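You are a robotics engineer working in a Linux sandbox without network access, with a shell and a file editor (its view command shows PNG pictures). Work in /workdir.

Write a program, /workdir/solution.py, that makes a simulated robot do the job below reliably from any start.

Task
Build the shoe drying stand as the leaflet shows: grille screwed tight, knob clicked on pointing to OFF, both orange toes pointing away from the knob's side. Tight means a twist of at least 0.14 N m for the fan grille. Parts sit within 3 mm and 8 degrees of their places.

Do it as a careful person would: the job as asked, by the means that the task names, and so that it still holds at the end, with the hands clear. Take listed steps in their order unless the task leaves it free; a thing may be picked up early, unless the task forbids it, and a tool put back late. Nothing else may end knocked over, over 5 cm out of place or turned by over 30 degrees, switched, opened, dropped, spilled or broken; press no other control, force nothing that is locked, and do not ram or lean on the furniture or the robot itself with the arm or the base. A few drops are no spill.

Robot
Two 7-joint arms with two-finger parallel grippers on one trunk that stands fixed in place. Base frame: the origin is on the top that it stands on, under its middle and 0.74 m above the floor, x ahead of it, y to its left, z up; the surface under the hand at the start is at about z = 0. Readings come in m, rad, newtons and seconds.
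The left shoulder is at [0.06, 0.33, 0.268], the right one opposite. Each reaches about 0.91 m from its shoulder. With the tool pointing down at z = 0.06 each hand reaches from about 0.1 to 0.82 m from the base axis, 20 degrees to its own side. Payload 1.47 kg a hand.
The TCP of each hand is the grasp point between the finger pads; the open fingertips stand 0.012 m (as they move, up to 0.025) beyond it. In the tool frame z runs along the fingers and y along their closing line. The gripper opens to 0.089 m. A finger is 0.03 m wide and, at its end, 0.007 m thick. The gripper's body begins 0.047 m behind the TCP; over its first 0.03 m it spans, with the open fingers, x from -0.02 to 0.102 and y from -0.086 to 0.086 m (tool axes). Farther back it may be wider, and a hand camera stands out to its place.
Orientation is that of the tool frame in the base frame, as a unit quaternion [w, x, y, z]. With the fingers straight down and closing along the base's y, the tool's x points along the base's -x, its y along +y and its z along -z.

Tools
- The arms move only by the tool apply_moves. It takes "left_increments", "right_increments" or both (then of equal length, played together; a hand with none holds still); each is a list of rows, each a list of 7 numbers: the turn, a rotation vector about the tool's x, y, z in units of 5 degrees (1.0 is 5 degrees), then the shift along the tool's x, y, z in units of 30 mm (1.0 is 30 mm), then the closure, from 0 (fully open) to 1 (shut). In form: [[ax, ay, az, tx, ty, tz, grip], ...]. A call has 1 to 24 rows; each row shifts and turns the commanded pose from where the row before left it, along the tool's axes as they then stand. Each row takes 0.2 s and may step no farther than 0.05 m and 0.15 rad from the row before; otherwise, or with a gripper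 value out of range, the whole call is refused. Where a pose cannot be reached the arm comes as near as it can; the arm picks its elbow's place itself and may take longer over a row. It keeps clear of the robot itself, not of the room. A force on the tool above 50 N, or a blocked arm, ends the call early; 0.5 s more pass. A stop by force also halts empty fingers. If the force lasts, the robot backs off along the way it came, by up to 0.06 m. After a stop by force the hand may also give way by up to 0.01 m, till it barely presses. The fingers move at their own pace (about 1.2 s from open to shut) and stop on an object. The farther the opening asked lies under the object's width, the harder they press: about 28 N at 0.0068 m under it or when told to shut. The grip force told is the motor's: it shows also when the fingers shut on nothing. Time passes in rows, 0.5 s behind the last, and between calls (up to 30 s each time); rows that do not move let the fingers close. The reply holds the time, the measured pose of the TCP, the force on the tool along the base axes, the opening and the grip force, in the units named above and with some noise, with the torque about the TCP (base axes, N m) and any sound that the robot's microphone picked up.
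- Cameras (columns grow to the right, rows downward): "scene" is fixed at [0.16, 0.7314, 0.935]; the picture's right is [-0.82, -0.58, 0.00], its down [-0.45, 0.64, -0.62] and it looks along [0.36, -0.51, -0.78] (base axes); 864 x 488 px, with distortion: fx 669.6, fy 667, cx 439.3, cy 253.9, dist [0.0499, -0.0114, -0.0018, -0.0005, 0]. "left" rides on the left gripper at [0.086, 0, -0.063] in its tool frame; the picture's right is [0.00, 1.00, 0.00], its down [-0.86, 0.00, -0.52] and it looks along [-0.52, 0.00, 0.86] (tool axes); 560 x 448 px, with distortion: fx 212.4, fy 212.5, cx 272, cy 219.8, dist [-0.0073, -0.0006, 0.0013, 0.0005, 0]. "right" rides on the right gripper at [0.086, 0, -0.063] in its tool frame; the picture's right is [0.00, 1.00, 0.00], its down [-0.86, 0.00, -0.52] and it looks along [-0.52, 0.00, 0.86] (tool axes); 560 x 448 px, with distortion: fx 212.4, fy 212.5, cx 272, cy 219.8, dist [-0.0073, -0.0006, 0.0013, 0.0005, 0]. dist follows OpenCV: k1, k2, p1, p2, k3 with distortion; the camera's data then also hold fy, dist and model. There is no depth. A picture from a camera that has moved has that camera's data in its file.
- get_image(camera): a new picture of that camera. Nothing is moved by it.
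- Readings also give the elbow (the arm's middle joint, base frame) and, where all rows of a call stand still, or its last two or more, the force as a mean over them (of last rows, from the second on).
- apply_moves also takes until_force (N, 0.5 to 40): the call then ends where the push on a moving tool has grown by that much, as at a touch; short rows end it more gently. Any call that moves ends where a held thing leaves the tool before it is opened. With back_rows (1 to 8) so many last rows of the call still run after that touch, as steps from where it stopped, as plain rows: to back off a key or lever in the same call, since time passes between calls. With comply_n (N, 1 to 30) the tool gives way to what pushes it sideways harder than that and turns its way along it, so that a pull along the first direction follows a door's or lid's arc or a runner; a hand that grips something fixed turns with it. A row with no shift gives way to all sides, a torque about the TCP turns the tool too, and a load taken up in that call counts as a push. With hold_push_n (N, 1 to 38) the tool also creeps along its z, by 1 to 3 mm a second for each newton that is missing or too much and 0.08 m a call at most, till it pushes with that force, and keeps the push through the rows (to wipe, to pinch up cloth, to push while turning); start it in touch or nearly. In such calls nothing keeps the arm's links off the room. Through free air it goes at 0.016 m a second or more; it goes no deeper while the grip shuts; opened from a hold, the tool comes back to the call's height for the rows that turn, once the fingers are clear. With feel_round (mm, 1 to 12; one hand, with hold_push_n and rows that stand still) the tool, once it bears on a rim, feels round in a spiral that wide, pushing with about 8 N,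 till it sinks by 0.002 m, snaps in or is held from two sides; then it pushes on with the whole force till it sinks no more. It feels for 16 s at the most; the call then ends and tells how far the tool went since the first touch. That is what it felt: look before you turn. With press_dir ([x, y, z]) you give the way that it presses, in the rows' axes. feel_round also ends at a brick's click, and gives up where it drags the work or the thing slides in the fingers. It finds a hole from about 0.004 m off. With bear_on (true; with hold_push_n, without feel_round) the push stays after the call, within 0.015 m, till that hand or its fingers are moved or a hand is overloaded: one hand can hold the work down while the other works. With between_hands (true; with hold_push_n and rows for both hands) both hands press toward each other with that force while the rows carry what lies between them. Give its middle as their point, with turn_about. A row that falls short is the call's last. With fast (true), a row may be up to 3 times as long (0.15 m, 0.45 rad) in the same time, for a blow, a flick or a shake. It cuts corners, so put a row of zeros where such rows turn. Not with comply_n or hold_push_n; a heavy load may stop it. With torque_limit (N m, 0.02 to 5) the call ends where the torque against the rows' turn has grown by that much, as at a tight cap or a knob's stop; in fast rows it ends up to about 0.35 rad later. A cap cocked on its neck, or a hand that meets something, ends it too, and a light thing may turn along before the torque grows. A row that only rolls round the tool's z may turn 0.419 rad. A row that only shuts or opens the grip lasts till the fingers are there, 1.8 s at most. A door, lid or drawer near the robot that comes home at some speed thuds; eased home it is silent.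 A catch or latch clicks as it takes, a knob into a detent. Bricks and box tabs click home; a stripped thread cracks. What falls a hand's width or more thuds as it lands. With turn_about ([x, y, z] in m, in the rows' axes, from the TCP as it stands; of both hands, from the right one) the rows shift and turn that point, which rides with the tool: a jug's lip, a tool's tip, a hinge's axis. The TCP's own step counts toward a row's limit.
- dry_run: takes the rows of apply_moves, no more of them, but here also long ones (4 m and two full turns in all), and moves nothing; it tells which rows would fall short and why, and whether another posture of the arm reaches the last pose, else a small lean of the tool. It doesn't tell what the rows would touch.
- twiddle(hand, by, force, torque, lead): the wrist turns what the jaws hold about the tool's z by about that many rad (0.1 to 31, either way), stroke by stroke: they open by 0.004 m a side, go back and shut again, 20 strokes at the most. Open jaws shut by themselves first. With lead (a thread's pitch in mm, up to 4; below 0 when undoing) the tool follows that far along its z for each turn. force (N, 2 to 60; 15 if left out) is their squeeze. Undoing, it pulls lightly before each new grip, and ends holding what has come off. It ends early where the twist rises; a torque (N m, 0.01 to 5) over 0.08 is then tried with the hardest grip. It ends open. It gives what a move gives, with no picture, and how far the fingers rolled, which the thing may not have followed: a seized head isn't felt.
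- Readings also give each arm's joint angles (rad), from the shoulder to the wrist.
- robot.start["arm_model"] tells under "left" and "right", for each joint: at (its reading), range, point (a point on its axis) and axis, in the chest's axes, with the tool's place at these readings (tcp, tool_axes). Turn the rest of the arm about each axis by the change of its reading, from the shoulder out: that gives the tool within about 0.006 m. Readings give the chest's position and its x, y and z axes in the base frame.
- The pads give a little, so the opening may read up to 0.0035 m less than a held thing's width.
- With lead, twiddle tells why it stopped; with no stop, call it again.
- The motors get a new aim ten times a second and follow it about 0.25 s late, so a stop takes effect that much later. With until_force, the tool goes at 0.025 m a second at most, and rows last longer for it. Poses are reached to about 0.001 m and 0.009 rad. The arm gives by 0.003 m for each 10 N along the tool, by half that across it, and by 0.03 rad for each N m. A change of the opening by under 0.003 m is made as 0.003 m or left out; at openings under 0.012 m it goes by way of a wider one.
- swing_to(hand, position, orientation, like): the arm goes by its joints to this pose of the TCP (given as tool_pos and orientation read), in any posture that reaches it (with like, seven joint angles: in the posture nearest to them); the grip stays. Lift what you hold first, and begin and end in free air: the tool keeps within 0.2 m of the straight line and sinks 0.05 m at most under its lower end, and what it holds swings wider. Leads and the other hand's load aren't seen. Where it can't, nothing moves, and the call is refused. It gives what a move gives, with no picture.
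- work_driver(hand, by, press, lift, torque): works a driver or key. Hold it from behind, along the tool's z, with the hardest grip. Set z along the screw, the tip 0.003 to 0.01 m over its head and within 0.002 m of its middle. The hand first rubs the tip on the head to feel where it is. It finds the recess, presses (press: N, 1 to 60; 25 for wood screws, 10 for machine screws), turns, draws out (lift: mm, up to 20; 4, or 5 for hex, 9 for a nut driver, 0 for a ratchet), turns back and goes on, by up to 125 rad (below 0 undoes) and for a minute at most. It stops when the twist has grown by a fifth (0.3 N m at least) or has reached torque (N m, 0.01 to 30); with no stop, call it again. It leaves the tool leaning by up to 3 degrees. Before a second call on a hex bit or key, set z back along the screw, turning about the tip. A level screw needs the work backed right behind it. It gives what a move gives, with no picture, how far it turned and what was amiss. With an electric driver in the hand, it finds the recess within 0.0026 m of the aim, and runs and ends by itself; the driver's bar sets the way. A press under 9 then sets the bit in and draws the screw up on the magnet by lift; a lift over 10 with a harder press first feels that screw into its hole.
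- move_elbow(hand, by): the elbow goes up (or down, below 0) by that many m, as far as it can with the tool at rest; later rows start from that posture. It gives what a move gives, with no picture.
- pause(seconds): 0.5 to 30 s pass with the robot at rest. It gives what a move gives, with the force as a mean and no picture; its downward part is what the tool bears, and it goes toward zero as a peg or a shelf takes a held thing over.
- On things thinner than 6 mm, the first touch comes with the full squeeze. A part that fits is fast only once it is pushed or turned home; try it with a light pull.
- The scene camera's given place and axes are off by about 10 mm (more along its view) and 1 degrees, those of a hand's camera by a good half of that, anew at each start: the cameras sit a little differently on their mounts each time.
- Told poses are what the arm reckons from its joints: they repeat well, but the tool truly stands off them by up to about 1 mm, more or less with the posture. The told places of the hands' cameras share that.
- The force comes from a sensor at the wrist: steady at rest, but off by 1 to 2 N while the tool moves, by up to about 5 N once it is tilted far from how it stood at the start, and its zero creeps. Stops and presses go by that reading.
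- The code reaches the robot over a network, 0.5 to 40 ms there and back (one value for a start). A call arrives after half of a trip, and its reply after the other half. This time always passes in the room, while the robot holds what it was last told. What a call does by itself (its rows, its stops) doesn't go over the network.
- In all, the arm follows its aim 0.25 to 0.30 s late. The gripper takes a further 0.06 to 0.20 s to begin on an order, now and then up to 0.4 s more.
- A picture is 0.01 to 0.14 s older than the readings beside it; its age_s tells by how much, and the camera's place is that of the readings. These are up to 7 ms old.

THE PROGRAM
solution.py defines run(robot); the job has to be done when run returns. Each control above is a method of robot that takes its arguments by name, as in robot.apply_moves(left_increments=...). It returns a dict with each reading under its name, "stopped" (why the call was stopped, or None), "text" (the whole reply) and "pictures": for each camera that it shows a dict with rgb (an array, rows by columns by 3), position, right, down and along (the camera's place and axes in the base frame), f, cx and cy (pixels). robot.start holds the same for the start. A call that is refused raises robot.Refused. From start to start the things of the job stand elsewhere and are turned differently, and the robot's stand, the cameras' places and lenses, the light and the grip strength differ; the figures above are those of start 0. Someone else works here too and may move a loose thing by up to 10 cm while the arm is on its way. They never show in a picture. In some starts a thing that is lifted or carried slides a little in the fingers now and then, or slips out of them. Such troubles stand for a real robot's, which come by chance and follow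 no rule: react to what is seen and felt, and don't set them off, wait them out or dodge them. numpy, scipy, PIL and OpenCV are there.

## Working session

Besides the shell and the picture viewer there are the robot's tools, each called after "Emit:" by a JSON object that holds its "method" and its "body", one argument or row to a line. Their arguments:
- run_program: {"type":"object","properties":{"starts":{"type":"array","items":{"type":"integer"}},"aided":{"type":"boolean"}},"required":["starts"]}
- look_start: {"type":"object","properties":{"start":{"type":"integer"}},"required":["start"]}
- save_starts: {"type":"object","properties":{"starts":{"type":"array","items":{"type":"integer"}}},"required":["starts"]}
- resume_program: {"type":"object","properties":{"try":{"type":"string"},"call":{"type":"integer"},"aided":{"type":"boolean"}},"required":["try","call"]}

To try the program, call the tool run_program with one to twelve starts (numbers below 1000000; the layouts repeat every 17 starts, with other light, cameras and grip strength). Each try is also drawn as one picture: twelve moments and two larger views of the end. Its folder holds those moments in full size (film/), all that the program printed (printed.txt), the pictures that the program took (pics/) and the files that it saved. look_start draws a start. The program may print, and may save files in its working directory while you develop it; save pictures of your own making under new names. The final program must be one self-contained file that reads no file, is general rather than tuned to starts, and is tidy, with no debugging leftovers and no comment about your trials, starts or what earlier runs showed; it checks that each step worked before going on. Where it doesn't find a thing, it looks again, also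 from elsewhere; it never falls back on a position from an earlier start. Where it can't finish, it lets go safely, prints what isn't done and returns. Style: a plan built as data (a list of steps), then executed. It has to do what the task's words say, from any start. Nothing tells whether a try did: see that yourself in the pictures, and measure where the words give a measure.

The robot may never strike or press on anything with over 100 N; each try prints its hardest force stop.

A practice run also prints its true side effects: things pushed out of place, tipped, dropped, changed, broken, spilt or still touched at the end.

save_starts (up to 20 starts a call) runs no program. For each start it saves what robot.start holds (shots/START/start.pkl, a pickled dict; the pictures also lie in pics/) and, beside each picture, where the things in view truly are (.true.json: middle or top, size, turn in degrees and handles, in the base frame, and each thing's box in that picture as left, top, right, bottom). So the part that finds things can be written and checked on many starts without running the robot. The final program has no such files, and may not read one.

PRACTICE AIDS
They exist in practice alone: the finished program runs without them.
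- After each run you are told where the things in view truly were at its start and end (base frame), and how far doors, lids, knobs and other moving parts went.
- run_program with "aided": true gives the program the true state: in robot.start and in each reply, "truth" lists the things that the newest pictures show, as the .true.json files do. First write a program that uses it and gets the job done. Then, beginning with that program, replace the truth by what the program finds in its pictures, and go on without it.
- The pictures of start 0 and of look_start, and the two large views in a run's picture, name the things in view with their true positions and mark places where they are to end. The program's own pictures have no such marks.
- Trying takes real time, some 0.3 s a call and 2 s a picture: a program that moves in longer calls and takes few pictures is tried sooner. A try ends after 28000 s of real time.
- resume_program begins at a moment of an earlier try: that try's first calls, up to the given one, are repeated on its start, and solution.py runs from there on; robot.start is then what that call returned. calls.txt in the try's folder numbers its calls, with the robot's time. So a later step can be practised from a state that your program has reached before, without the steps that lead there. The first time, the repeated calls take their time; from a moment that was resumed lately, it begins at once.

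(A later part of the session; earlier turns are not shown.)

```bash
cd /workdir && ls . src dev runs && wc -l src/*.py && cat src/a_geometry.py src/b_kit.py src/c_arm.py
```

```text
.:
dev
pics
runs
shots
solution.py
src
start0

dev:
ba.py
build.sh
cal0.npy
calls.py
data.py
dims.py
ex_base.py
ex_survey.py
inject.py
layouts.py
lib.py
mkroom.py
models.py
mont.py
o.png
offs.py
offs2.py
p3.txt
par.json
ref.pkl
replay.py
room.pkl
rum.sh
showfit.py
stats.py
sub.py
t.py
t_base3.py
t_base4.py
t_below.py
t_cal.py
t_cls.py
t_col.py
t_duct.py
t_duct2.py
t_duct3.py
t_find.py
t_held.py
t_knob.py
t_knob2.py
t_one.py
t_parts.py
t_parts3.py
t_plan.py
t_rum.py
t_seat.py
t_seat2.py
t_seed.py
t_topple.py
tail.py
tr.sh
truth.py
u.py

runs:
002_start13
003_start0
004_start0
005_start0
006_start0
007_start0
008_start0
009_start0
010_start17
010_start24
010_start28
011_start18
011_start19
011_start20
011_start21
011_start22
011_start23
011_start25
012_start26
012_start27
012_start29
012_start30
012_start31
012_start32
012_start33
013_start0
014_start0
015_start0
016_start1
016_start2
016_start3
016_start4
017_start1
018_start1
018_start2
018_start3
018_start5
018_start6
018_start7
019_start1
019_start10
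019_start2
019_start3
019_start8
019_start9
020_start11
020_start12
020_start13
020_start14

src:
a_geometry.py
b_kit.py
c_arm.py
d_sight.py
e_room.py
e_rummage.py
f_plan.py
g_watch.py
h_build.py
   203 src/a_geometry.py
   183 src/b_kit.py
   172 src/c_arm.py
   349 src/d_sight.py
   104 src/e_room.py
   113 src/e_rummage.py
   295 src/f_plan.py
   221 src/g_watch.py
   408 src/h_build.py
  2048 total
import collections
import contextlib
import functools
import itertools
from dataclasses import dataclass, field, replace

import cv2
import numpy as np
from scipy import ndimage
from scipy.spatial import ConvexHull
from scipy.spatial.transform import Rotation

MM = 0.001
HANDS = ("left", "right")


# ---------------------------------------------------------------- geometry

def frame(rotation=np.eye(3), place=(0, 0, 0)):
    pose = np.eye(4)
    pose[:3, :3], pose[:3, 3] = rotation, place
    return pose


def shift(x=0.0, y=0.0, z=0.0):
    return frame(place=(x, y, z))


def turn(axis, degrees):
    i = "xyz".index(axis)
    j, k = (i + 1) % 3, (i + 2) % 3
    pose = np.eye(4)
    pose[j, j] = pose[k, k] = np.cos(np.radians(degrees))
    pose[k, j] = np.sin(np.radians(degrees))
    pose[j, k] = -pose[k, j]
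    return pose


def inverse(pose):
    return frame(pose[:3, :3].T, -pose[:3, :3].T @ pose[:3, 3])


def apply(pose, points):
    return np.asarray(points) @ pose[:3, :3].T + pose[:3, 3]


def spin(vectors):
    """Rotation matrices for rotation vectors."""
    vectors = np.array(vectors, float)
    return Rotation.from_rotvec(vectors.reshape(-1, 3)).as_matrix().reshape(vectors.shape + (3,))


def from_step(step):
    """The pose made of a shift and a rotation vector (six numbers)."""
    return frame(spin(step[3:]), step[:3])


def to_step(pose):
    return np.r_[pose[:3, 3], Rotation.from_matrix(pose[:3, :3]).as_rotvec()]


def gap(a, b):
    """Distance (m) and angle (degrees) between two poses."""
    step = to_step(inverse(a) @ b)
    return np.linalg.norm(step[:3]), np.degrees(np.linalg.norm(step[3:]))


def blend(a, b, share):
    return a @ from_step(to_step(inverse(a) @ b) * share)


def heading(pose):
    return np.degrees(np.arctan2(pose[1, 0], pose[0, 0]))


def wrap(degrees, period=360):
    return (degrees + period / 2) % period - period / 2


def unit(vectors):
    return vectors / (np.linalg.norm(vectors, axis=-1, keepdims=True) + 1e-12)


def dot(a, b):
    return np.einsum("...i,...i->...", a, b)


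def outline(half_x, half_y, radius, z, at=(0, 0), steps=4):
    """A level rectangle with round corners, counterclockwise."""
    points = []
    for corner, (sx, sy) in enumerate([(1, 1), (-1, 1), (-1, -1), (1, -1)]):
        for angle in (corner + np.linspace(0, 1, steps)) * np.pi / 2:
            points.append((at[0] + sx * (half_x - radius) + radius * np.cos(angle),
                           at[1] + sy * (half_y - radius) + radius * np.sin(angle), z))
    return np.array(points)


def circle(radius, z, at=(0, 0), steps=32):
    angle = np.arange(steps) * 2 * np.pi / steps
    return np.c_[at[0] + radius * np.cos(angle), at[1] + radius * np.sin(angle), np.full(steps, z)]


def prism(half_x, half_y, radius, bottom, top, bevel, at=(0, 0)):
    """A block with round upright edges and a bevel round its top."""
    return np.vstack([outline(half_x, half_y, radius, bottom, at),
                      outline(half_x, half_y, radius, top - bevel, at),
                      outline(half_x - bevel, half_y - bevel, max(radius - bevel, radius / 4), top, at)])


def drum(radius, bottom, top, at=(0, 0), steps=32):
    return np.vstack([circle(radius, bottom, at, steps), circle(radius, top, at, steps)])


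def block(xs, ys, zs):
    return np.array(list(itertools.product(xs, ys, zs)), float)


def slab(profile, half, bevel, axis):
    """A convex counterclockwise profile (across, up), drawn out along x or y, with bevelled rims."""
    profile = np.array(profile, float)
    along = unit(np.roll(profile, -1, 0) - profile)
    inward = np.c_[-along[:, 1], along[:, 0]]
    before = np.roll(inward, 1, 0)
    inner = profile + bevel * (inward + before) / (1 + dot(inward, before))[:, None]
    layers = [(inner, -half), (profile, bevel - half), (profile, half - bevel), (inner, half)]
    points = np.vstack([np.c_[np.full(len(rim), offset), rim] for rim, offset in layers])
    return points if axis == "x" else points[:, [1, 0, 2]]


class Shape:
    """A union of convex solids with marks on it, given in mm.

    A mark is a flat loop of points with the dark side on its left, seen from outside,
    and a sign: 1 if the loop is dark within, -1 if it is light within.
    """

    def __init__(self, solids, marks=()):
        self.solids = [np.asarray(solid, float) * MM for solid in solids]
        loops = [np.asarray(loop, float) * MM for loop, _ in marks]
        self.points = np.vstack(self.solids + loops)
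        self.middles = np.array([(solid.min(0) + solid.max(0)) / 2 for solid in self.solids])
        self.radii = np.array([np.linalg.norm(solid - middle, axis=1).max()
                               for solid, middle in zip(self.solids, self.middles)])
        self.middle = (self.points.min(0) + self.points.max(0)) / 2
        self.radius = np.linalg.norm(self.points - self.middle, axis=1).max()
        self.planes, edges, first = [], [], 0
        for number, solid in enumerate(self.solids):
            hull = ConvexHull(solid)
            self.planes.append(np.unique(hull.equations.round(6) + 0.0, axis=0))
            for face, corner in np.ndindex(hull.neighbors.shape):
                other = hull.neighbors[face, corner]
                one, two = hull.equations[face, :3], hull.equations[other, :3]
                if face < other and one @ two < 1 - 1e-9:
                    ends = np.delete(hull.simplices[face], corner) + first
                    edges.append((ends, one, two, unit(one + two), number))
            first += len(solid)
        for loop, (_, sign) in zip(loops, marks):
            following = np.roll(loop, -1, 0)
            normal = unit(np.cross(loop, following).sum(0))
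            for i, along in enumerate(unit(following - loop)):
                ends = np.array([i, (i + 1) % len(loop)]) + first
                edges.append((ends, normal, -normal, sign * np.cross(along, normal), -1))
            first += len(loop)
        self.ends, self.face, self.other_face, self.outward, self.owner = map(np.array, zip(*edges))

    def cloud(self):
        """Points all over the surface, closer together on small solids."""
        points = []
        for solid, radius in zip(self.solids, self.radii):
            spacing = np.clip(radius / 7, 0.004, 0.012)
            for corners in solid[ConvexHull(solid).simplices]:
                count = int(np.ptp(corners, axis=0).max() / spacing) + 1
                shares = np.array([(i, j, count - i - j) for i in range(count + 1) for j in range(count + 1 - i)])
                points.append(shares @ corners / count)
        points = np.vstack(points)
        return points[np.unique((points / 0.003).round(), axis=0, return_index=True)[1]]

    def inner(self):
        """A few points that lie a little under the surface."""
        points = self.cloud[np.random.default_rng(0).choice(len(self.cloud), 60)]
        return points + unit(self.middle - points) * (0.003 + self.radius / 25)

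    def distance(self, points):
        """A lower bound on the distance of each point from the shape; below zero within it."""
        return np.min([(points @ planes[:, :3].T + planes[:, 3]).max(1) for planes in self.planes], axis=0)

    def hits(self, eyes, rays, swell=0.0):
        """Where each ray enters each solid, in lengths of the ray (inf for a miss)."""
        eyes, rays = np.broadcast_arrays(eyes, rays)
        result = np.full((len(self.solids), len(rays)), np.inf)
        to_middles = self.middles[:, None] - eyes
        ahead = np.maximum(dot(to_middles, unit(rays)), 0)
        near = dot(to_middles, to_middles) - ahead ** 2 < (self.radii[:, None] + swell) ** 2
        for number in np.flatnonzero(near.any(1)):
            normals, offsets = self.planes[number][:, :3].T, self.planes[number][:, 3]
            rate = rays[near[number]] @ normals + 1e-12
            at = (swell - eyes[near[number]] @ normals - offsets) / rate
            enter = np.where(rate < 0, at, 0).max(1)
            leave = np.where(rate > 0, at, np.inf).min(1)
            result[number, near[number]] = np.where(enter < leave, enter, np.inf)
        return result


# ---------------------------------------------------------------- the kit (sizes in mm)

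@dataclass(eq=False)
class Kind:
    """A kind of thing. Its frame has its origin under the middle of its foot."""
    name: str
    shape: Shape
    colour: str = None
    period: int = 360       # the turn after which it is the same again; 0 if it is round
    pinches: tuple = ()     # (closing axes, point between the pads, width); the first is the one for mounting
    topples: tuple = ()     # turns into the other poses in which it can lie, the easiest to right first
    spots: tuple = ()       # (point, colour) where it shows another colour

    def rests(self):
        """Its poses on a level top, the upright one first."""
        turns = [np.eye(4)] + [turn(*topple) for topple in self.topples]
        return [shift(z=-apply(pose, np.vstack(self.shape.solids))[:, 2].min()) @ pose for pose in turns]


@dataclass(eq=False)
class Thing:
    kind: Kind
    pose: np.ndarray
    lost: bool = False

    @property
    def middle(self):
        return apply(self.pose, self.kind.shape.middle)

    @property
    def top(self):
        return apply(self.pose, self.kind.shape.points)[:, 2].max()

    @property
    def upright(self):
        return self.pose[2, 2] > 0.98


@dataclass(eq=False)
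class Seat:
    """Where a part belongs, in the base's frame."""
    name: str
    kind: Kind
    place: tuple
    entry: float            # how far above its place the part meets the seat
    proud: float = 0        # how far above its place it stands till it is screwed or clicked home
    on: "Seat" = None

    def pose(self, base):
        return base.pose @ shift(*np.array(self.place) * MM)


DECK = 52
REAR, FRONT = [(-62, 46), (62, 46)], [(-130, -40), (130, -40)]
HOUSING, SLOT, SHAFT = (0, -32), (-72, -36), (70, -45)


def base_shape():
    solids = [prism(160, 80, 7, 0, DECK, 4), drum(27, DECK, 78, HOUSING), prism(9.9, 28.8, 1, DECK, 72.7, 0.3, SLOT),
              drum(3, DECK, 63.7, SHAFT, 12)] + [prism(13, 13, 4, DECK, 68.6, 2.2, at) for at in REAR + FRONT]
    marks = [(outline(9.6, 9.6, 2, 68.6, at), 1) for at in REAR + FRONT]
    marks += [(circle(23.2, 78, HOUSING), 1), (circle(2.5, 74.4, HOUSING, 12), -1), (circle(2.7, 63.7, SHAFT, 12), -1),
              (outline(9.9, 28.8, 0.3, 72.7, SLOT, 2), -1), (outline(7.9, 26.8, 0.3, 72.7, SLOT, 2), 1)]
    return Shape(solids, marks)


def duct_shape(body):
    spigot = np.vstack([outline(13.4, 13.4, 4.5, body), outline(13.4, 13.4, 4.5, body + 14.3),
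                        outline(11.6, 11.6, 2.7, body + 16.8)])
    return Shape([prism(17.1, 17.1, 5, 0, body, 0.1), spigot], [(outline(9.6, 9.6, 3, body + 16.8), 1)])


def nozzle_shape():
    toe = [(-17, 26), (16.6, 26), (45.6, 46.5), (40.8, 58.2), (-6.1, 57.8), (-16.2, 45.1)]
    return Shape([prism(17.2, 17.2, 5.5, 0, 26, 0.7), slab(toe, 17, 1.9, "x")],
                 [(outline(11, 1.5, 0.2, 58.4, (0, 5.5 + 8 * i), 2), 1) for i in range(4)])


def both_faces(across, up, half, axis):
    """A dark upright rectangle on two opposite faces."""
    loop = np.array([(half, across[i], up[j]) for i, j in [(0, 0), (1, 0), (1, 1), (0, 1)]], float)
    return [(apply(turn("z", angle + (90 if axis == "y" else 0)), loop), 1) for angle in (0, 180)]


def paddle_shape():
    edge = [(15.7, 26), (25.5, 50.2), (18, 73.5), (9.6, 80)]
    blade = slab(edge + [(-x, z) for x, z in edge[::-1]], 8, 1.6, "y")
    slots = [mark for x in (-10, 0, 10) for mark in both_faces((x - 1.5, x + 1.5), (41.5, 66.5), 8, "y")]
    return Shape([prism(17, 17, 5.5, 0, 24.4, 0.7), blade], slots)


def fan_shape():
    return Shape([drum(21.9, 0, 1.4), drum(20.2, 1.4, 14), drum(7.1, 14, 34.2)],
                 [(circle(3.1, 34.2, steps=12), 1), (circle(7.1, 34.2), -1)])


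def grille_shape():
    return Shape([drum(30.1, 0, 22.2)], [(circle(26.5 - 3 * i, 22.3), (-1) ** i) for i in range(6)])


def knob_shape():
    return Shape([np.vstack([drum(14, 0, 16.9), circle(12.9, 18)])], [(outline(1.3, 4.8, 0.1, 18.35, (0, 7.3), 2), -1)])


def filter_shape():
    return Shape([prism(6, 25.3, 2, 0, 46, 1.5)], both_faces((-20.4, 20.4), (13.6, 32.3), 6, "x"))


def leaflet_shape():
    lean = turn("x", 62)
    sheet = apply(lean, block((-210, 210), (0, 300), (-2, 0)))
    return Shape([sheet], [(apply(lean, outline(64, 32, 0.1, 0, (100, 44), 2)), 1)])


def fingertip(opening):
    """How far the fingertips stand beyond the TCP."""
    return np.sqrt(55 ** 2 - (opening / 2 - 9) ** 2) - 30


@functools.lru_cache(maxsize=None)
def hand_shape(opening):
    """The gripper with its linkage and wrist, in the tool's frame."""
    y, tip = opening / 2, fingertip(opening)
    solids = [block((-20, 20), (-56, 56), (-47, -150)), block((-60, 38), (-45, 45), (-100, -160)),
              drum(46, -290, -160, steps=12)]
    for side in (1, -1):
        solids += [block((-15, 15), (side * y, side * (y + 7)), (tip, tip - 10)),
                   block((-16, 16), (side * y, side * (y + 13)), (tip - 7, tip - 42)),
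                   np.vstack([block((-12, 12), (side * (y + 1), side * (y + 18)), (tip - 38,)),
                              block((-12, 12), (side * (y + 26),), (tip - 50,)),
                              block((-12, 12), (side * 10, side * (y + 42)), (tip - 70, tip - 78))])]
    return Shape(solids)


def duct(name, body, colour):
    return Kind(name, duct_shape(body), colour, 90,
                pinches=[("xy", (0, 0, body - 12), 34), ("xy", (0, 0, 16), 34)],
                topples=[("x", 90), ("x", 180)], spots=[((0, 0, body + 16), "black")])


BASE = Kind("base", base_shape(), "black", pinches=[("round", (*HOUSING, 68), 53)])
BARE_DECK = Kind("deck", Shape([block((-154, 154), (-74, 74), (DECK - 1, DECK))]))
FITTINGS = Kind("fittings on the deck", Shape([solid / MM for solid in BASE.shape.solids[1:]]))
LEAFLET = Kind("leaflet", leaflet_shape(), spots=[
    (apply(turn("x", 62), (x, y, 0)), colour) for x, y, colour in
    [(75, 68, "orange"), (125, 68, "orange"), (49, 28, "blue"), (152, 28, "blue"), (50, 58, "black"),
     (100, 60, "black"), (150, 58, "black"), (15, 45, "light"), (185, 45, "light"), (150, 92, "light")]])
WALL = Kind("wall behind the leaflet", Shape([block((-1500, 1500), (275, 700), (0, 900))]))
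ROOM_TO_WORK = Kind("room to work", Shape([drum(140, 0, 10, steps=16)]))
COLUMN = Kind("column of the robot", Shape([drum(65, 0, 900, steps=16)]))

FAN = Kind("fan wheel", fan_shape(), "pale", 0, pinches=[("round", (0, 0, 33), 14), ("round", (0, 0, 14), 41)],
           topples=[("x", 97.7), ("x", 123)], spots=[((4, 0, 34), "white"), ((-4, 0, 34), "white")])
GRILLE = Kind("grille", grille_shape(), "grey", 0, pinches=[("round", (0, 0, 17), 60), ("round", (0, 0, 7), 60)],
              topples=[("x", 90), ("x", 180)])
KNOB = Kind("knob", knob_shape(), "orange", pinches=[("round", (0, 0, 16), 28), ("round", (0, 0, 5), 28)],
            topples=[("x", 90), ("x", 180)])
FILTER = Kind("filter", filter_shape(), "green", 180, pinches=[("x", (0, 0, 38), 12), ("y", (0, 0, 32), 50)],
              topples=[("y", 90), ("x", 90)])
LONG_DUCT = duct("long duct", 80, "grey")
SHORT_DUCT = duct("short duct", 55, "white")
NOZZLE = Kind("nozzle", nozzle_shape(), "orange",
              pinches=[("x", (0, 3, 37), 34), ("y", (0, 14, 45), 62), ("y", (0, 0, 12), 34)],
              topples=[("x", -58.4), ("x", 92.4), ("y", 90), ("y", -90), ("x", 128.5), ("x", 180)])
PADDLE = Kind("paddle", paddle_shape(), "blue", 180,
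              pinches=[("y", (0, 0, 57), 16), ("x", (0, 0, 48), 50), ("xy", (0, 0, 12), 34)],
              topples=[("x", 99.5), ("y", 80.5), ("x", 180)])
PARTS = {NOZZLE: 2, PADDLE: 2, FILTER: 1, KNOB: 1, LONG_DUCT: 4, GRILLE: 1, SHORT_DUCT: 2, FAN: 1}

FAN_SEAT = Seat("fan wheel", FAN, (*HOUSING, DECK), entry=24)
GRILLE_SEAT = Seat("grille", GRILLE, (*HOUSING, 71), entry=7, proud=6)
KNOB_SEAT = Seat("knob", KNOB, (*SHAFT, DECK), entry=13, proud=1.2)
FILTER_SEAT = Seat("filter", FILTER, (*SLOT, DECK), entry=21)
REAR_SEATS = [Seat("rear long duct", LONG_DUCT, (*at, DECK), entry=16) for at in REAR]
FRONT_SEATS = [Seat("front long duct", LONG_DUCT, (*at, DECK), entry=16) for at in FRONT]
SHORT_SEATS = [Seat("short duct", SHORT_DUCT, (*seat.place[:2], DECK + 80), entry=16, on=seat) for seat in REAR_SEATS]
NOZZLE_SEATS = [Seat("nozzle", NOZZLE, (*seat.place[:2], DECK + 135), entry=16, on=seat) for seat in SHORT_SEATS]
PADDLE_SEATS = [Seat("paddle", PADDLE, (*seat.place[:2], DECK + 80), entry=16, on=seat) for seat in FRONT_SEATS]
SEATS = [FAN_SEAT, GRILLE_SEAT, KNOB_SEAT, FILTER_SEAT,
         *REAR_SEATS, *FRONT_SEATS, *SHORT_SEATS, *NOZZLE_SEATS, *PADDLE_SEATS]


# ---------------------------------------------------------------- moving an arm

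FULL_OPENING = 0.0889
STRETCH = 0.640
FLIP = turn("x", 180)
RADIUS, AZIMUTH, HEIGHT, ROLL = 0, 1, 2, 5


class Trouble(Exception):
    """Something did not go as planned; the step has to be planned anew from what is seen."""


class Arm:
    """One arm. Its ways are laid out in polar form about its shoulder:
    radius, azimuth, height, two angles of lean, and the roll of the camera away from outward.
    """

    def __init__(self, robot, hand, readings):
        self.robot, self.hand, self.readings = robot, hand, readings
        self.side = 1 if hand == "left" else -1
        chest = frame(np.array(readings["chest axes"]).T, readings["chest position"])
        self.shoulder = apply(chest, readings["arm_model"][hand]["point"][1])
        x, y, z = apply(inverse(self.pose), readings["pictures"][hand]["position"]) / MM
        self.camera_shape = Shape([np.vstack([block((x - 22, x + 32), (y - 24, y + 24), (z + 19, z - 40)),
                                              block((30,), (-15, 15), (-110, -150))])])
        self.closure = 0.0
        self.sounds = ""

    @property
    def pose(self):
        w, x, y, z = self.readings[self.hand + "_orientation"]
        return frame(Rotation.from_quat([x, y, z, w]).as_matrix(), self.readings[self.hand + "_tool_pos"])

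    @property
    def opening(self):
        return self.readings[self.hand + "_opening"]

    @property
    def joints(self):
        return self.readings[self.hand + "_joint angles"]

    @property
    def here(self):
        """The present pose in polar form, with the roll wound as the wrist is."""
        polar = self.polar(self.pose)
        wrist = self.side * np.degrees(self.joints[6])
        polar[ROLL] = wrist + wrap(polar[ROLL] - wrist)
        return polar

    def cloud(self, opening):
        """Points all over the hand and its camera, in the tool's frame."""
        return np.vstack([hand_shape(round(opening / MM)).cloud, self.camera_shape.cloud])

    def polar(self, poses):
        x, y = np.moveaxis(poses[..., :2, 3] - self.shoulder[:2], -1, 0)
        azimuth = np.arctan2(y, x)
        local = spin(-azimuth[..., None] * [0, 0, 1]) @ poses[..., :3, :3] @ FLIP[:3, :3]
        up = local[..., 2]
        lean = unit(np.cross([0, 0, 1], up)) * np.arccos(np.clip(up[..., 2:], -1, 1))
        rest = spin(-lean) @ local
        roll = np.arctan2(rest[..., 1, 0], rest[..., 0, 0])
        return np.stack([np.hypot(x, y), np.degrees(azimuth), poses[..., 2, 3],
                         np.degrees(lean[..., 0]), np.degrees(lean[..., 1]), np.degrees(roll)], -1)

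    def poses(self, polar):
        angle = np.radians(polar)
        result = np.zeros(polar.shape[:-1] + (4, 4))
        result[..., :3, :3] = (spin(angle[..., [AZIMUTH]] * [0, 0, 1]) @ spin(angle[..., 3:] * [1, 1, 0])
                               @ spin(angle[..., [ROLL]] * [0, 0, 1]) @ FLIP[:3, :3])
        result[..., 0, 3] = self.shoulder[0] + polar[..., RADIUS] * np.cos(angle[..., AZIMUTH])
        result[..., 1, 3] = self.shoulder[1] + polar[..., RADIUS] * np.sin(angle[..., AZIMUTH])
        result[..., 2, 3], result[..., 3, 3] = polar[..., HEIGHT], 1
        return result

    @staticmethod
    def wrist_offset(polar):
        """From the TCP to the wrist's centre: outward, sideways, up."""
        up = spin(np.radians(polar[..., 3:]) * [1, 1, 0])[..., 2]
        return 0.247 * up + 0.076 * unit(up * up[..., :1] - [1, 0, 0])

    def forearm(self, polar):
        """Points along the lowest line that the underside of forearm and wrist can take."""
        wrist = self.wrist_offset(polar) + polar[:, [RADIUS, RADIUS, HEIGHT]] * [1, 0, 1]
        elbow = np.array([0.16, 0, self.shoulder[2] + 0.03])
        line = wrist[:, None] + (elbow - wrist)[:, None] * np.linspace(0, 0.7, 14)[:, None]
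        up = spin(np.radians(polar[:, 3:]) * [1, 1, 0])[..., 2]
        hanging = wrist - self.wrist_offset(polar) + 0.247 * up + 0.076 * (up * up[:, 2:] - [0, 0, 1])
        line = np.hstack([line, hanging[:, None]])
        points = np.hstack([line + offset for offset in [(0, 0, -0.06), (0, 0.04, -0.04), (0, -0.04, -0.04)]])
        return points @ spin(-np.radians(polar[:, [AZIMUTH]]) * [0, 0, 1]) + self.shoulder * [1, 1, 0]

    def radius_range(self, polar):
        """The least and the greatest radius at which this height and lean can be had."""
        out, across, up = np.moveaxis(self.wrist_offset(polar), -1, 0)
        rise = polar[..., HEIGHT] + up - self.shoulder[2]
        return 0.14 - out, np.sqrt(np.maximum(STRETCH ** 2 - across ** 2 - rise ** 2, 0)) - out

    def within_reach(self, polar, rise=0.0):
        result = np.array(polar, float)
        result[..., HEIGHT] += rise
        result[..., RADIUS] = np.clip(result[..., RADIUS], *self.radius_range(result))
        return result

    def leg(self, start, end, step=0.04):
        """Polar waypoints from start to end, each no more than a row from the one before."""
        fine = self.within_reach(np.linspace(start, end, 41))
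        poses = self.poses(fine)
        moved = np.linalg.norm(np.diff(poses[:, :3, 3], axis=0), axis=1)
        turned = np.linalg.norm(np.diff(poses[:, :3, :3], axis=0), axis=(1, 2)) / np.sqrt(2)
        rows = np.r_[0, np.cumsum(np.maximum(moved / step, turned / 0.125) + 1e-6)]
        marks = np.linspace(0, rows[-1], int(np.ceil(rows[-1])) + 1)[1:]
        return np.stack([np.interp(marks, rows, column) for column in fine.T], -1)

    def command(self, control, **arguments):
        reply = getattr(self.robot, control)(**arguments)
        self.readings.update(reply)
        self.sounds += "".join(line for line in reply["text"].splitlines() if line.startswith("heard"))
        return reply

    def rows(self, poses):
        steps = [to_step(inverse(a) @ b) for a, b in zip([self.pose, *poses], poses)]
        return [np.r_[np.degrees(step[3:]) / 5, step[:3] / 0.03, self.closure].tolist() for step in steps]

    def play(self, rows, **options):
        return self.command("apply_moves", **{self.hand + "_increments": rows}, **options)

    def stand(self, count, **options):
        return self.play([[0.0] * 6 + [self.closure]] * count, **options)

    def push(self, force, count):
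        """Push along the fingers for so many rows, giving way sideways; then take the push off again."""
        self.stand(count, hold_push_n=force, comply_n=2)
        self.stand(5, hold_push_n=1, comply_n=2)

    def is_at(self, pose):
        distance, angle = gap(self.pose, pose)
        return distance < 0.006 and angle < 1.4

    def follow(self, waypoints, **options):
        """Move through free air; being stopped or falling short is trouble."""
        for part in np.array_split(self.poses(waypoints), -(-len(waypoints) // 24)):
            stopped = self.play(self.rows(list(part)), **options)["stopped"]
            if not stopped and not self.is_at(part[-1]) and gap(self.pose, part[-1])[0] < 0.02:
                stopped = self.go(part[-1], **options)["stopped"]
            if stopped or not self.is_at(part[-1]):
                raise Trouble(f"the {self.hand} arm {(stopped or 'fell short').split(';')[0]}")

    def could_follow(self, legs):
        """Ask the robot whether it could take these legs one after the other."""
        marks = np.vstack([leg[::-8][::-1] for leg in legs])[-24:]
        reply = self.robot.dry_run(**{self.hand + "_increments": self.rows(list(self.poses(marks)))})
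        return "fall short" not in reply["text"]

    def go(self, target, step=0.02, **options):
        """A short straight move."""
        start = self.pose
        distance, angle = gap(start, target)
        count = min(int(max(distance / step, angle / 7)) + 1, 24)
        return self.play(self.rows([blend(start, target, (i + 1) / count) for i in range(count)]), **options)

    def swing(self, polar):
        """Go by the joints to an upright pose, into the posture that has the elbow on top."""
        pose, angle = self.poses(polar), np.radians(polar) * self.side
        self.command("swing_to", hand=self.hand, position=pose[:3, 3].tolist(),
                     orientation=np.roll(Rotation.from_matrix(pose[:3, :3]).as_quat(), 1).tolist(),
                     like=[-angle[AZIMUTH], 0, 0, 1.7, 0, 1.5, angle[ROLL]])

    def set_opening(self, width):
        self.closure = float(np.clip(1 - width / FULL_OPENING, 0, 1))
        return self.stand(1)
```

```bash
cd /workdir && cat src/d_sight.py
```

```text
# ---------------------------------------------------------------- fitting shapes to pictures

ON_TOP = np.array([0.02, 0.02, 0, 0, 0, 0.5])      # how far a pose may be off: shifts (m) and turns (rad)
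ANYHOW = np.array([0.02] * 3 + [0.5] * 3)
CAMERA_DOUBT = np.array([0.008] * 3 + [0.012] * 3)


@dataclass(eq=False)
class Camera:
    """What is learnt about a hand's camera: the error of its told place, and how the table looks to it."""
    correction: np.ndarray = field(default_factory=lambda: np.eye(4))
    table_colour: np.ndarray = None


class View:
    """One picture of a hand's camera, freed of the lens's distortion."""

    def __init__(self, picture, arm, camera):
        axes = np.array([picture["right"], picture["down"], picture["along"]]).T
        self.told = frame(Rotation.from_matrix(axes).as_matrix(), picture["position"])
        self.camera = camera
        self.gripper = Thing(Kind("hand", hand_shape(round(arm.opening / MM)), "black"), arm.pose)
        self.focal = picture["f"]
        self.lens = np.array([[self.focal, 0, picture["cx"]], [0, picture.get("fy", self.focal), picture["cy"]],
                              [0, 0, 1]])
        self.size = picture["rgb"].shape[1::-1]
        maps = cv2.initUndistortRectifyMap(self.lens, np.array(picture.get("dist", np.zeros(5))), None, self.lens,
                                           self.size, cv2.CV_32FC1)
        smooth = cv2.GaussianBlur(np.asarray(picture["rgb"], np.float32), (0, 0), 0.6)
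        self.rgb = cv2.remap(smooth, *maps, cv2.INTER_CUBIC, borderMode=cv2.BORDER_REPLICATE).clip(0, 255)
        red, green, blue = cv2.split(self.rgb)
        self.channels = cv2.merge([(red + green + blue) / 3, red - green, (red + green) / 2 - blue])
        self.slopes = {}

    @property
    def pose(self):
        return self.told @ self.camera.correction

    def colours(self):
        """For each named colour, a picture of where it is seen; all are judged against the table's."""
        relative = (self.rgb + 4) / (self.camera.table_colour + 4)
        red, green, blue = cv2.split(np.log(relative))
        light, redness, blueness = relative.mean(2), red - green, blue - (red + green) / 2
        rough = cv2.morphologyEx(light, cv2.MORPH_GRADIENT, np.ones((5, 5))) > 0.12
        neutral = (abs(redness) < 0.2) & (blueness > -0.25) & (blueness < 0.5)
        bare = neutral & (light > 0.6) & (blueness < 0.16) & ~rough
        table = (abs(redness) < 0.15) & (light > 0.6) & (blueness > -0.35) & (blueness < 0.14)
        masks = {"table": table, "black": light < 0.33, "white": neutral & (light > 0.55) & ~bare,
                 "grey": neutral & (light > 0.25) & (light < 0.85) & (blueness > 0.04) & ~bare,
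                 "pale": neutral & (light > 0.15) & ~bare, "light": neutral & (light > 0.65),
                 "orange": redness > 0.35, "blue": (blueness > 0.55) & (redness < -0.25),
                 "green": (redness < -0.2) & (blueness < -0.1)}
        return {name: mask.astype(np.uint8) for name, mask in masks.items()}

    def lens_from(self, pose):
        """The matrix from points in a frame to pixels times depth."""
        return self.lens @ (inverse(self.pose) @ pose)[:3]

    def project(self, points):
        """The pixels of points, and whether they lie within the picture."""
        local = apply(self.lens_from(np.eye(4)), points)
        pixels = local[..., :2] / np.maximum(local[..., 2:], 0.005)
        return pixels, (local[..., 2] > 0.03) & ((pixels > 6) & (pixels < np.array(self.size) - 7)).all(-1)

    def uncovered(self, things):
        """A picture of where neither these things nor the gripper are seen."""
        mask = np.ones(self.size[::-1], np.uint8)
        for thing in [self.gripper, *things]:
            for solid in thing.kind.shape.solids:
                points = apply(self.lens_from(thing.pose), solid)
                front, behind = points[points[:, 2] > 0.01], points[points[:, 2] <= 0.01, None]
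                cut = front + (behind - front) * (front[:, 2:] - 0.01) / (front[:, 2:] - behind[..., 2:])
                points = np.vstack([front, *cut])
                if len(points):
                    cv2.fillConvexPoly(mask, cv2.convexHull((points[:, :2] / points[:, 2:]).round().astype(np.int32)), 0)
        return cv2.erode(mask, np.ones((3, 3)))

    def unhidden(self, points, blockers):
        eye = self.pose[:3, 3]
        rays = points - eye
        directions, result = unit(rays), np.ones(len(points), bool)
        for thing in [self.gripper, *blockers]:
            shape, to_middle = thing.kind.shape, thing.middle - eye
            if (to_middle @ to_middle - np.maximum(directions @ to_middle, 0) ** 2 < shape.radius ** 2).any():
                result &= shape.hits(apply(inverse(thing.pose), eye), rays @ thing.pose[:3, :3], 0.0015).min(0) > 1
        return result

    def sees(self, points, blockers):
        points = np.atleast_2d(points)
        return self.project(points)[1] & self.unhidden(points, blockers)

    def pixel_size(self, point):
        return np.linalg.norm(point - self.pose[:3, 3]) / self.focal

    def contour(self, thing, blockers, spacing=2.0):
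        """Points on the thing's outline and marks that should show, their outward normals in the picture,
        and whether they belong to a mark."""
        shape = thing.kind.shape
        eye = apply(inverse(thing.pose), self.pose[:3, 3])
        starts, ends = shape.points[shape.ends.T]
        toward = unit(starts - eye)
        facing, other_facing = dot(shape.face, toward), dot(shape.other_face, toward)
        edges = np.flatnonzero(np.where(shape.owner < 0, facing < -0.3, facing * other_facing < 0))
        lengths = np.linalg.norm(toward[edges] - unit(ends[edges] - eye), axis=1) * self.focal
        way = np.r_[0, np.cumsum(lengths)]
        steps = np.arange(spacing / 2, way[-1], spacing)
        index = np.searchsorted(way, steps) - 1
        edges, share = edges[index], (steps - way[index]) / lengths[index]
        along, outward, owner = (ends - starts)[edges], shape.outward[edges], shape.owner[edges]
        local, marked = starts[edges] + along * share[:, None], owner < 0

        entries = shape.hits(eye, local + outward * 0.0006 * ~marked[:, None] - eye)
        entries[owner[~marked], np.flatnonzero(~marked)] = np.inf
        depth = (1 - entries.min(0, initial=np.inf)) * np.linalg.norm(local - eye, axis=1)
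        points = apply(thing.pose, local)
        (pixels, onward, outer), inside = self.project(
            apply(thing.pose, np.stack([local, local + unit(along) * 1e-4, local + outward * 1e-4])))
        normals = unit(onward - pixels)[:, ::-1] * [1, -1]
        normals *= np.sign(dot(normals, outer - pixels))[:, None]
        shown = inside[0] & np.where(marked, depth < 0.006, np.isinf(depth))
        shown[shown] = self.unhidden(points[shown], [other for other in blockers if other is not thing])
        return points[shown], normals[shown], marked[shown]

    def edges_near(self, points, normals, marked, reach):
        """How far along its normal the best edge lies from each point (pixels), and how strong it is."""
        pixels = self.project(points)[0]
        offsets = np.arange(-reach - 1, reach + 1.01, 0.25)
        lines = pixels[:, None] + normals[:, None] * offsets[:, None]
        tangents = normals[:, None, ::-1] * [-1, 1]
        profiles = sum(cv2.remap(self.channels, (lines + side * tangents).astype(np.float32), None, cv2.INTER_CUBIC,
                                 borderMode=cv2.BORDER_REPLICATE) for side in (-1, 0, 1)) / 3
        slopes, offsets = (profiles[:, 6:] - profiles[:, :-6]) / 1.5, offsets[4:-4]
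        slopes = np.where(marked[:, None], np.maximum(slopes[..., 0], 0), np.linalg.norm(slopes, axis=2))
        before, here, after = slopes[:, :-2], slopes[:, 1:-1], slopes[:, 2:]
        peaks = here * ((here > before) & (here >= after))
        best = np.arange(len(points)), (peaks * np.exp(-0.5 * (offsets / (0.6 * reach)) ** 2)).argmax(1)
        fine = 0.125 * (before - after)[best] / np.minimum((before - 2 * here + after)[best], -1e-6)
        return offsets[best[1]] + np.clip(fine, -0.25, 0.25), peaks[best]

    def agreement(self, points, normals, marked, blur):
        """From 0 to 1, how well the picture's slopes at the points agree with edges that have these normals."""
        if blur not in self.slopes:
            smooth = cv2.GaussianBlur(self.channels, (0, 0), 0.7 * blur) if blur > 1 else self.channels
            self.slopes[blur] = [cv2.Scharr(smooth, -1, *order, scale=blur / 32) for order in ((1, 0), (0, 1))]
        pixels = self.project(points)[0].astype(np.float32)
        right, down = (cv2.remap(slope, pixels, None, cv2.INTER_LINEAR) for slope in self.slopes[blur])
        across = right * normals[:, :1] + down * normals[:, 1:]
        share = dot(across, across) / (dot(right, right) + dot(down, down) + 9)
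        return share ** 2 * (~marked | (across[..., 0] > 0))

    def evidence(self, thing, blockers, reach):
        """Offsets of the picture's edges from the thing's, their weights, and the change of each
        offset with a shift of its point."""
        points, normals, marked = self.contour(thing, blockers, max(2.0, reach / 2))
        if len(points) < 6:
            return np.zeros(0), np.zeros(0), np.zeros((0, 3)), np.zeros((0, 3))
        offsets, strengths = self.edges_near(points, normals, marked, reach)
        local = apply(inverse(self.pose), points)
        rates = np.c_[normals, -dot(normals, local[:, :2]) / local[:, 2]] * self.focal / local[:, 2:]
        return offsets, np.clip((strengths - 1.5) / 8, 0, 1), points, rates @ self.pose[:3, :3].T


def leverage(points, rates, pivot):
    return np.c_[rates @ pivot[:3, :3], np.cross(points - pivot[:3, 3], rates) @ pivot[:3, :3]]


def fit(things, views, blockers, reaches, doubt=ON_TOP, pivot=None, calibrate=False):
    """Move the things till their edges lie on those in the pictures, looking ever less far for these.
    With a `pivot`, they move as one body about it. With `calibrate`, the cameras' places are corrected too."""
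    cameras = list(dict.fromkeys(view.camera for view in views))
    bodies = [[thing] for thing in things] if pivot is None else [things]
    doubts = np.concatenate([doubt] * len(bodies) + [CAMERA_DOUBT * calibrate] * len(cameras))
    free, moved = np.flatnonzero(doubts), np.zeros(len(doubts))
    for reach in reaches:
        matrix, pull, step = np.zeros((len(doubts), len(doubts))), np.zeros(len(doubts)), np.zeros(len(doubts))
        pivots = [shift(*body[0].pose[:3, 3]) if pivot is None else pivot for body in bodies]
        for (number, body), view in itertools.product(enumerate(bodies), views):
            offsets, weights, points, rates = map(np.concatenate, zip(*(
                view.evidence(thing, blockers, reach) for thing in body)))
            weights = weights / (1 + (4 * offsets / reach) ** 2)
            columns = np.r_[6 * number + np.arange(6), 6 * (len(bodies) + cameras.index(view.camera)) + np.arange(6)]
            slopes = np.c_[leverage(points, rates, pivots[number]), -leverage(points, rates, view.pose)]
            matrix[np.ix_(columns, columns)] += slopes.T @ (slopes * weights[:, None])
            pull[columns] += slopes.T @ (offsets * weights)
        stiffness = 4 / doubts[free] ** 2
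        step[free] = np.linalg.solve(matrix[np.ix_(free, free)] + np.diag(stiffness),
                                     pull[free] - stiffness * moved[free])
        moved += step
        changes = [from_step(change) for change in step.reshape(-1, 6)]
        for body, about, change in zip(bodies, pivots, changes):
            for thing in body:
                thing.pose = about @ change @ inverse(about) @ thing.pose
        for camera, change in zip(cameras, changes[len(bodies):]):
            camera.correction = camera.correction @ change


def support(thing, views, blockers):
    """The share of the thing's edges that the pictures bear out, and on how many points that rests."""
    total = count = 0
    for view in views:
        points, normals, marked = view.contour(thing, blockers)
        if len(points):
            slack = max(1.0, 0.0006 / view.pixel_size(thing.middle))
            offsets = view.edges_near(points, normals, marked, 2.5 * slack)[0]
            total += view.agreement(points[None], normals, marked, 1)[0] @ np.exp(-(offsets / slack / 1.4) ** 2)
            count += len(points)
    return total / (count + 3), count


# ---------------------------------------------------------------- searching

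WORK_AREA = (0.05, -0.8), (1.1, 0.9)


def probes(kind):
    """Points that should show a certain colour when the thing stands on the table: (point, colour, weight)."""
    shape = kind.shape
    result = [(np.array(point) * MM, colour, 0.5 / len(kind.spots)) for point, colour in kind.spots]
    if kind.colour is None:
        return result
    result += [(point, kind.colour, 1 / len(shape.inner)) for point in shape.inner]
    hull, middle = ConvexHull(shape.points[:, :2]), shape.middle * [1, 1, 0]
    for ray in circle(1, 0, steps=24):
        rates = np.maximum(hull.equations[:, :2] @ ray[:2], 1e-6)
        reach = ((0.015 - hull.equations @ [*middle[:2], 1]) / rates).min()
        result.append((middle + ray * reach, "table", 0.5 / 24))
    return result


def summits(scores, count, apart):
    """So many cells that score best, each some cells apart from the others."""
    scores, (rows, columns) = scores.copy(), np.indices(scores.shape)
    for _ in range(count):
        i, j = np.unravel_index(scores.argmax(), scores.shape)
        scores[np.hypot(rows - i, columns - j) < apart] = 0
        yield i, j


class Volume:
    """What several pictures say about the colour of each point above an area of the table."""

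    def __init__(self, views, known, area, cell):
        self.views, self.cell, self.corner = views, cell, np.array(area[0], float)
        self.counts = tuple(int(n) for n in np.ceil((np.array(area[1]) - self.corner) / cell))
        self.masks = [view.uncovered(known) for view in views]
        self.layers = {}

    def paint(self, view, mask, height, colour):
        """A picture that is 2 where the colour is seen, 1 where it is not, and 0 where the view is blocked."""
        return mask * (1 + view.colours[colour])

    def layer(self, height, colour):
        key = round(height / self.cell), colour
        if key not in self.layers:
            cells = np.array([[0, self.cell, self.corner[0]], [self.cell, 0, self.corner[1]],
                              [0, 0, key[0] * self.cell], [0, 0, 1]])
            rows, columns = np.ogrid[:self.counts[0], :self.counts[1]]
            votes, weights = 0.1, 0.4
            for view, mask in zip(self.views, self.masks):
                mapping = view.lens_from(np.eye(4)) @ cells
                depth = (mapping[2, 0] * columns + mapping[2, 1] * rows + mapping[2, 2]).astype(np.float32)
                seen = cv2.warpPerspective(self.paint(view, mask, height, colour), mapping, self.counts[::-1],
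                                           flags=cv2.WARP_INVERSE_MAP | cv2.INTER_NEAREST)
                weight = (seen > 0) * (depth > 0.03) * np.minimum(0.2 / (depth * depth + 1e-4), 2)
                votes, weights = votes + weight * (seen > 1), weights + weight
            self.layers[key] = votes / weights
        return self.layers[key]

    def likely_poses(self, kind, count):
        """The upright poses in which the colours fit best, with a score up to 1."""
        points = probes(kind)
        yaws = np.arange(0, kind.period or 1, np.clip(np.degrees(1.5 * self.cell / kind.shape.radius), 5, 15))
        scores = np.zeros((len(yaws), *self.counts), np.float32)
        margin = int(2 * kind.shape.radius / self.cell) + 8
        for point, colour, weight in points:
            layer = np.pad(self.layer(point[2], colour) * weight, margin)
            for score, yaw in zip(scores, yaws):
                i, j = (apply(turn("z", yaw), point)[:2] / self.cell).round().astype(int) + margin
                score += layer[i:i + self.counts[0], j:j + self.counts[1]]
        best = scores.max(0) / sum(weight for *_, weight in points)
        return [(best[i, j], shift(*(self.corner + np.array([i, j]) * self.cell))
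                 @ turn("z", yaws[scores[:, i, j].argmax()])) for i, j in summits(best * (best == ndimage.maximum_filter(best, 7)), count, 4)]


def best_views(thing, views, blockers, count):
    """The views that show the thing largest and least hidden."""
    points = apply(thing.pose, thing.kind.shape.cloud[:: len(thing.kind.shape.cloud) // 12])
    others = [other for other in blockers if other is not thing]
    merit = {view: view.sees(points, others).mean() ** 2 / view.pixel_size(thing.middle) for view in views}
    return sorted((view for view in views if merit[view] > 0), key=merit.get, reverse=True)[:count]


def turned(thing, degrees):
    """The thing turned about the upright through its middle."""
    return Thing(thing.kind, shift(*thing.middle) @ turn("z", degrees) @ shift(*-thing.middle) @ thing.pose)


def slide(trial, views, blurs, blockers, offsets):
    """Shift a thing by that offset which lays its edges best on the blurred pictures'; tell how well they agree."""
    contours = [view.contour(trial, blockers, 2.5 * blur) for view, blur in zip(views, blurs)]
    total = sum(view.agreement(points + offsets[:, None], normals, marked, blur).sum(1)
                for view, blur, (points, normals, marked) in zip(views, blurs, contours) if len(points))
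    trial.pose = shift(*offsets[np.argmax(total)]) @ trial.pose
    return np.max(total) / (sum(len(points) for points, *_ in contours) + 3)


def settle(rough, views, known):
    """From a rough pose, try all turns and small shifts, and fit the best few; give the winner and its support."""
    views = best_views(rough, views, known, 5)
    if not views:
        return rough, 0.0
    step = max(0.002, rough.kind.shape.radius / 28)
    span = round(min(rough.kind.shape.radius / 2, 0.03) / step)
    offsets = block(range(-span, span + 1), range(-span, span + 1), [0]) * step
    offsets = offsets[np.linalg.norm(offsets, axis=1) < (span + 0.5) * step]
    blurs = [max(1, round(step / view.pixel_size(rough.middle))) for view in views]
    near = [other for other in known if other.kind.shape.radius > 0.1]
    trials = [turned(rough, angle) for angle in range(0, rough.kind.period or 1, 10)]
    scores = [slide(trial, views, blurs, near, offsets) for trial in trials]
    peaks = np.flatnonzero(scores == ndimage.maximum_filter1d(scores, 5, mode="wrap"))
    trials = [trials[i] for i in sorted(peaks, key=lambda i: -scores[i])[:3]]
    reaches = np.geomspace(3 * max(blurs), 2.5, 2 + max(blurs))
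    for trial in trials:
        fit([trial], views, known, reaches)
    supports = [support(trial, views, known)[0] for trial in trials]
    return trials[np.argmax(supports)], max(supports)


def overlap(one, other):
    """Whether a good part of one thing would lie within the other."""
    inner = (one.kind.shape.cloud[::5] + one.kind.shape.middle) / 2
    return (other.kind.shape.distance(apply(inverse(other.pose) @ one.pose, inner)) < 0).mean() > 0.15


def search(kind, count, views, known):
    """Up to so many things of a kind that stand on the table, other than the known ones."""
    volume = Volume(views, known, WORK_AREA, 0.008 if kind.shape.radius > 0.1 else 0.004)
    found = {}
    for colour_score, pose in volume.likely_poses(kind, count + 3):
        if colour_score < 0.55 or sum(score > 0.6 for score in found.values()) >= count:
            break
        thing, score = settle(Thing(kind, pose), views, known)
        rivals = [other for other in found if overlap(thing, other) or overlap(other, thing)]
        if score > max([0.36] + [found[other] for other in rivals]) and not any(overlap(thing, k) for k in known):
            found = {other: found[other] for other in found if other not in rivals} | {thing: score}
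    return sorted(found, key=found.get, reverse=True)[:count]
```

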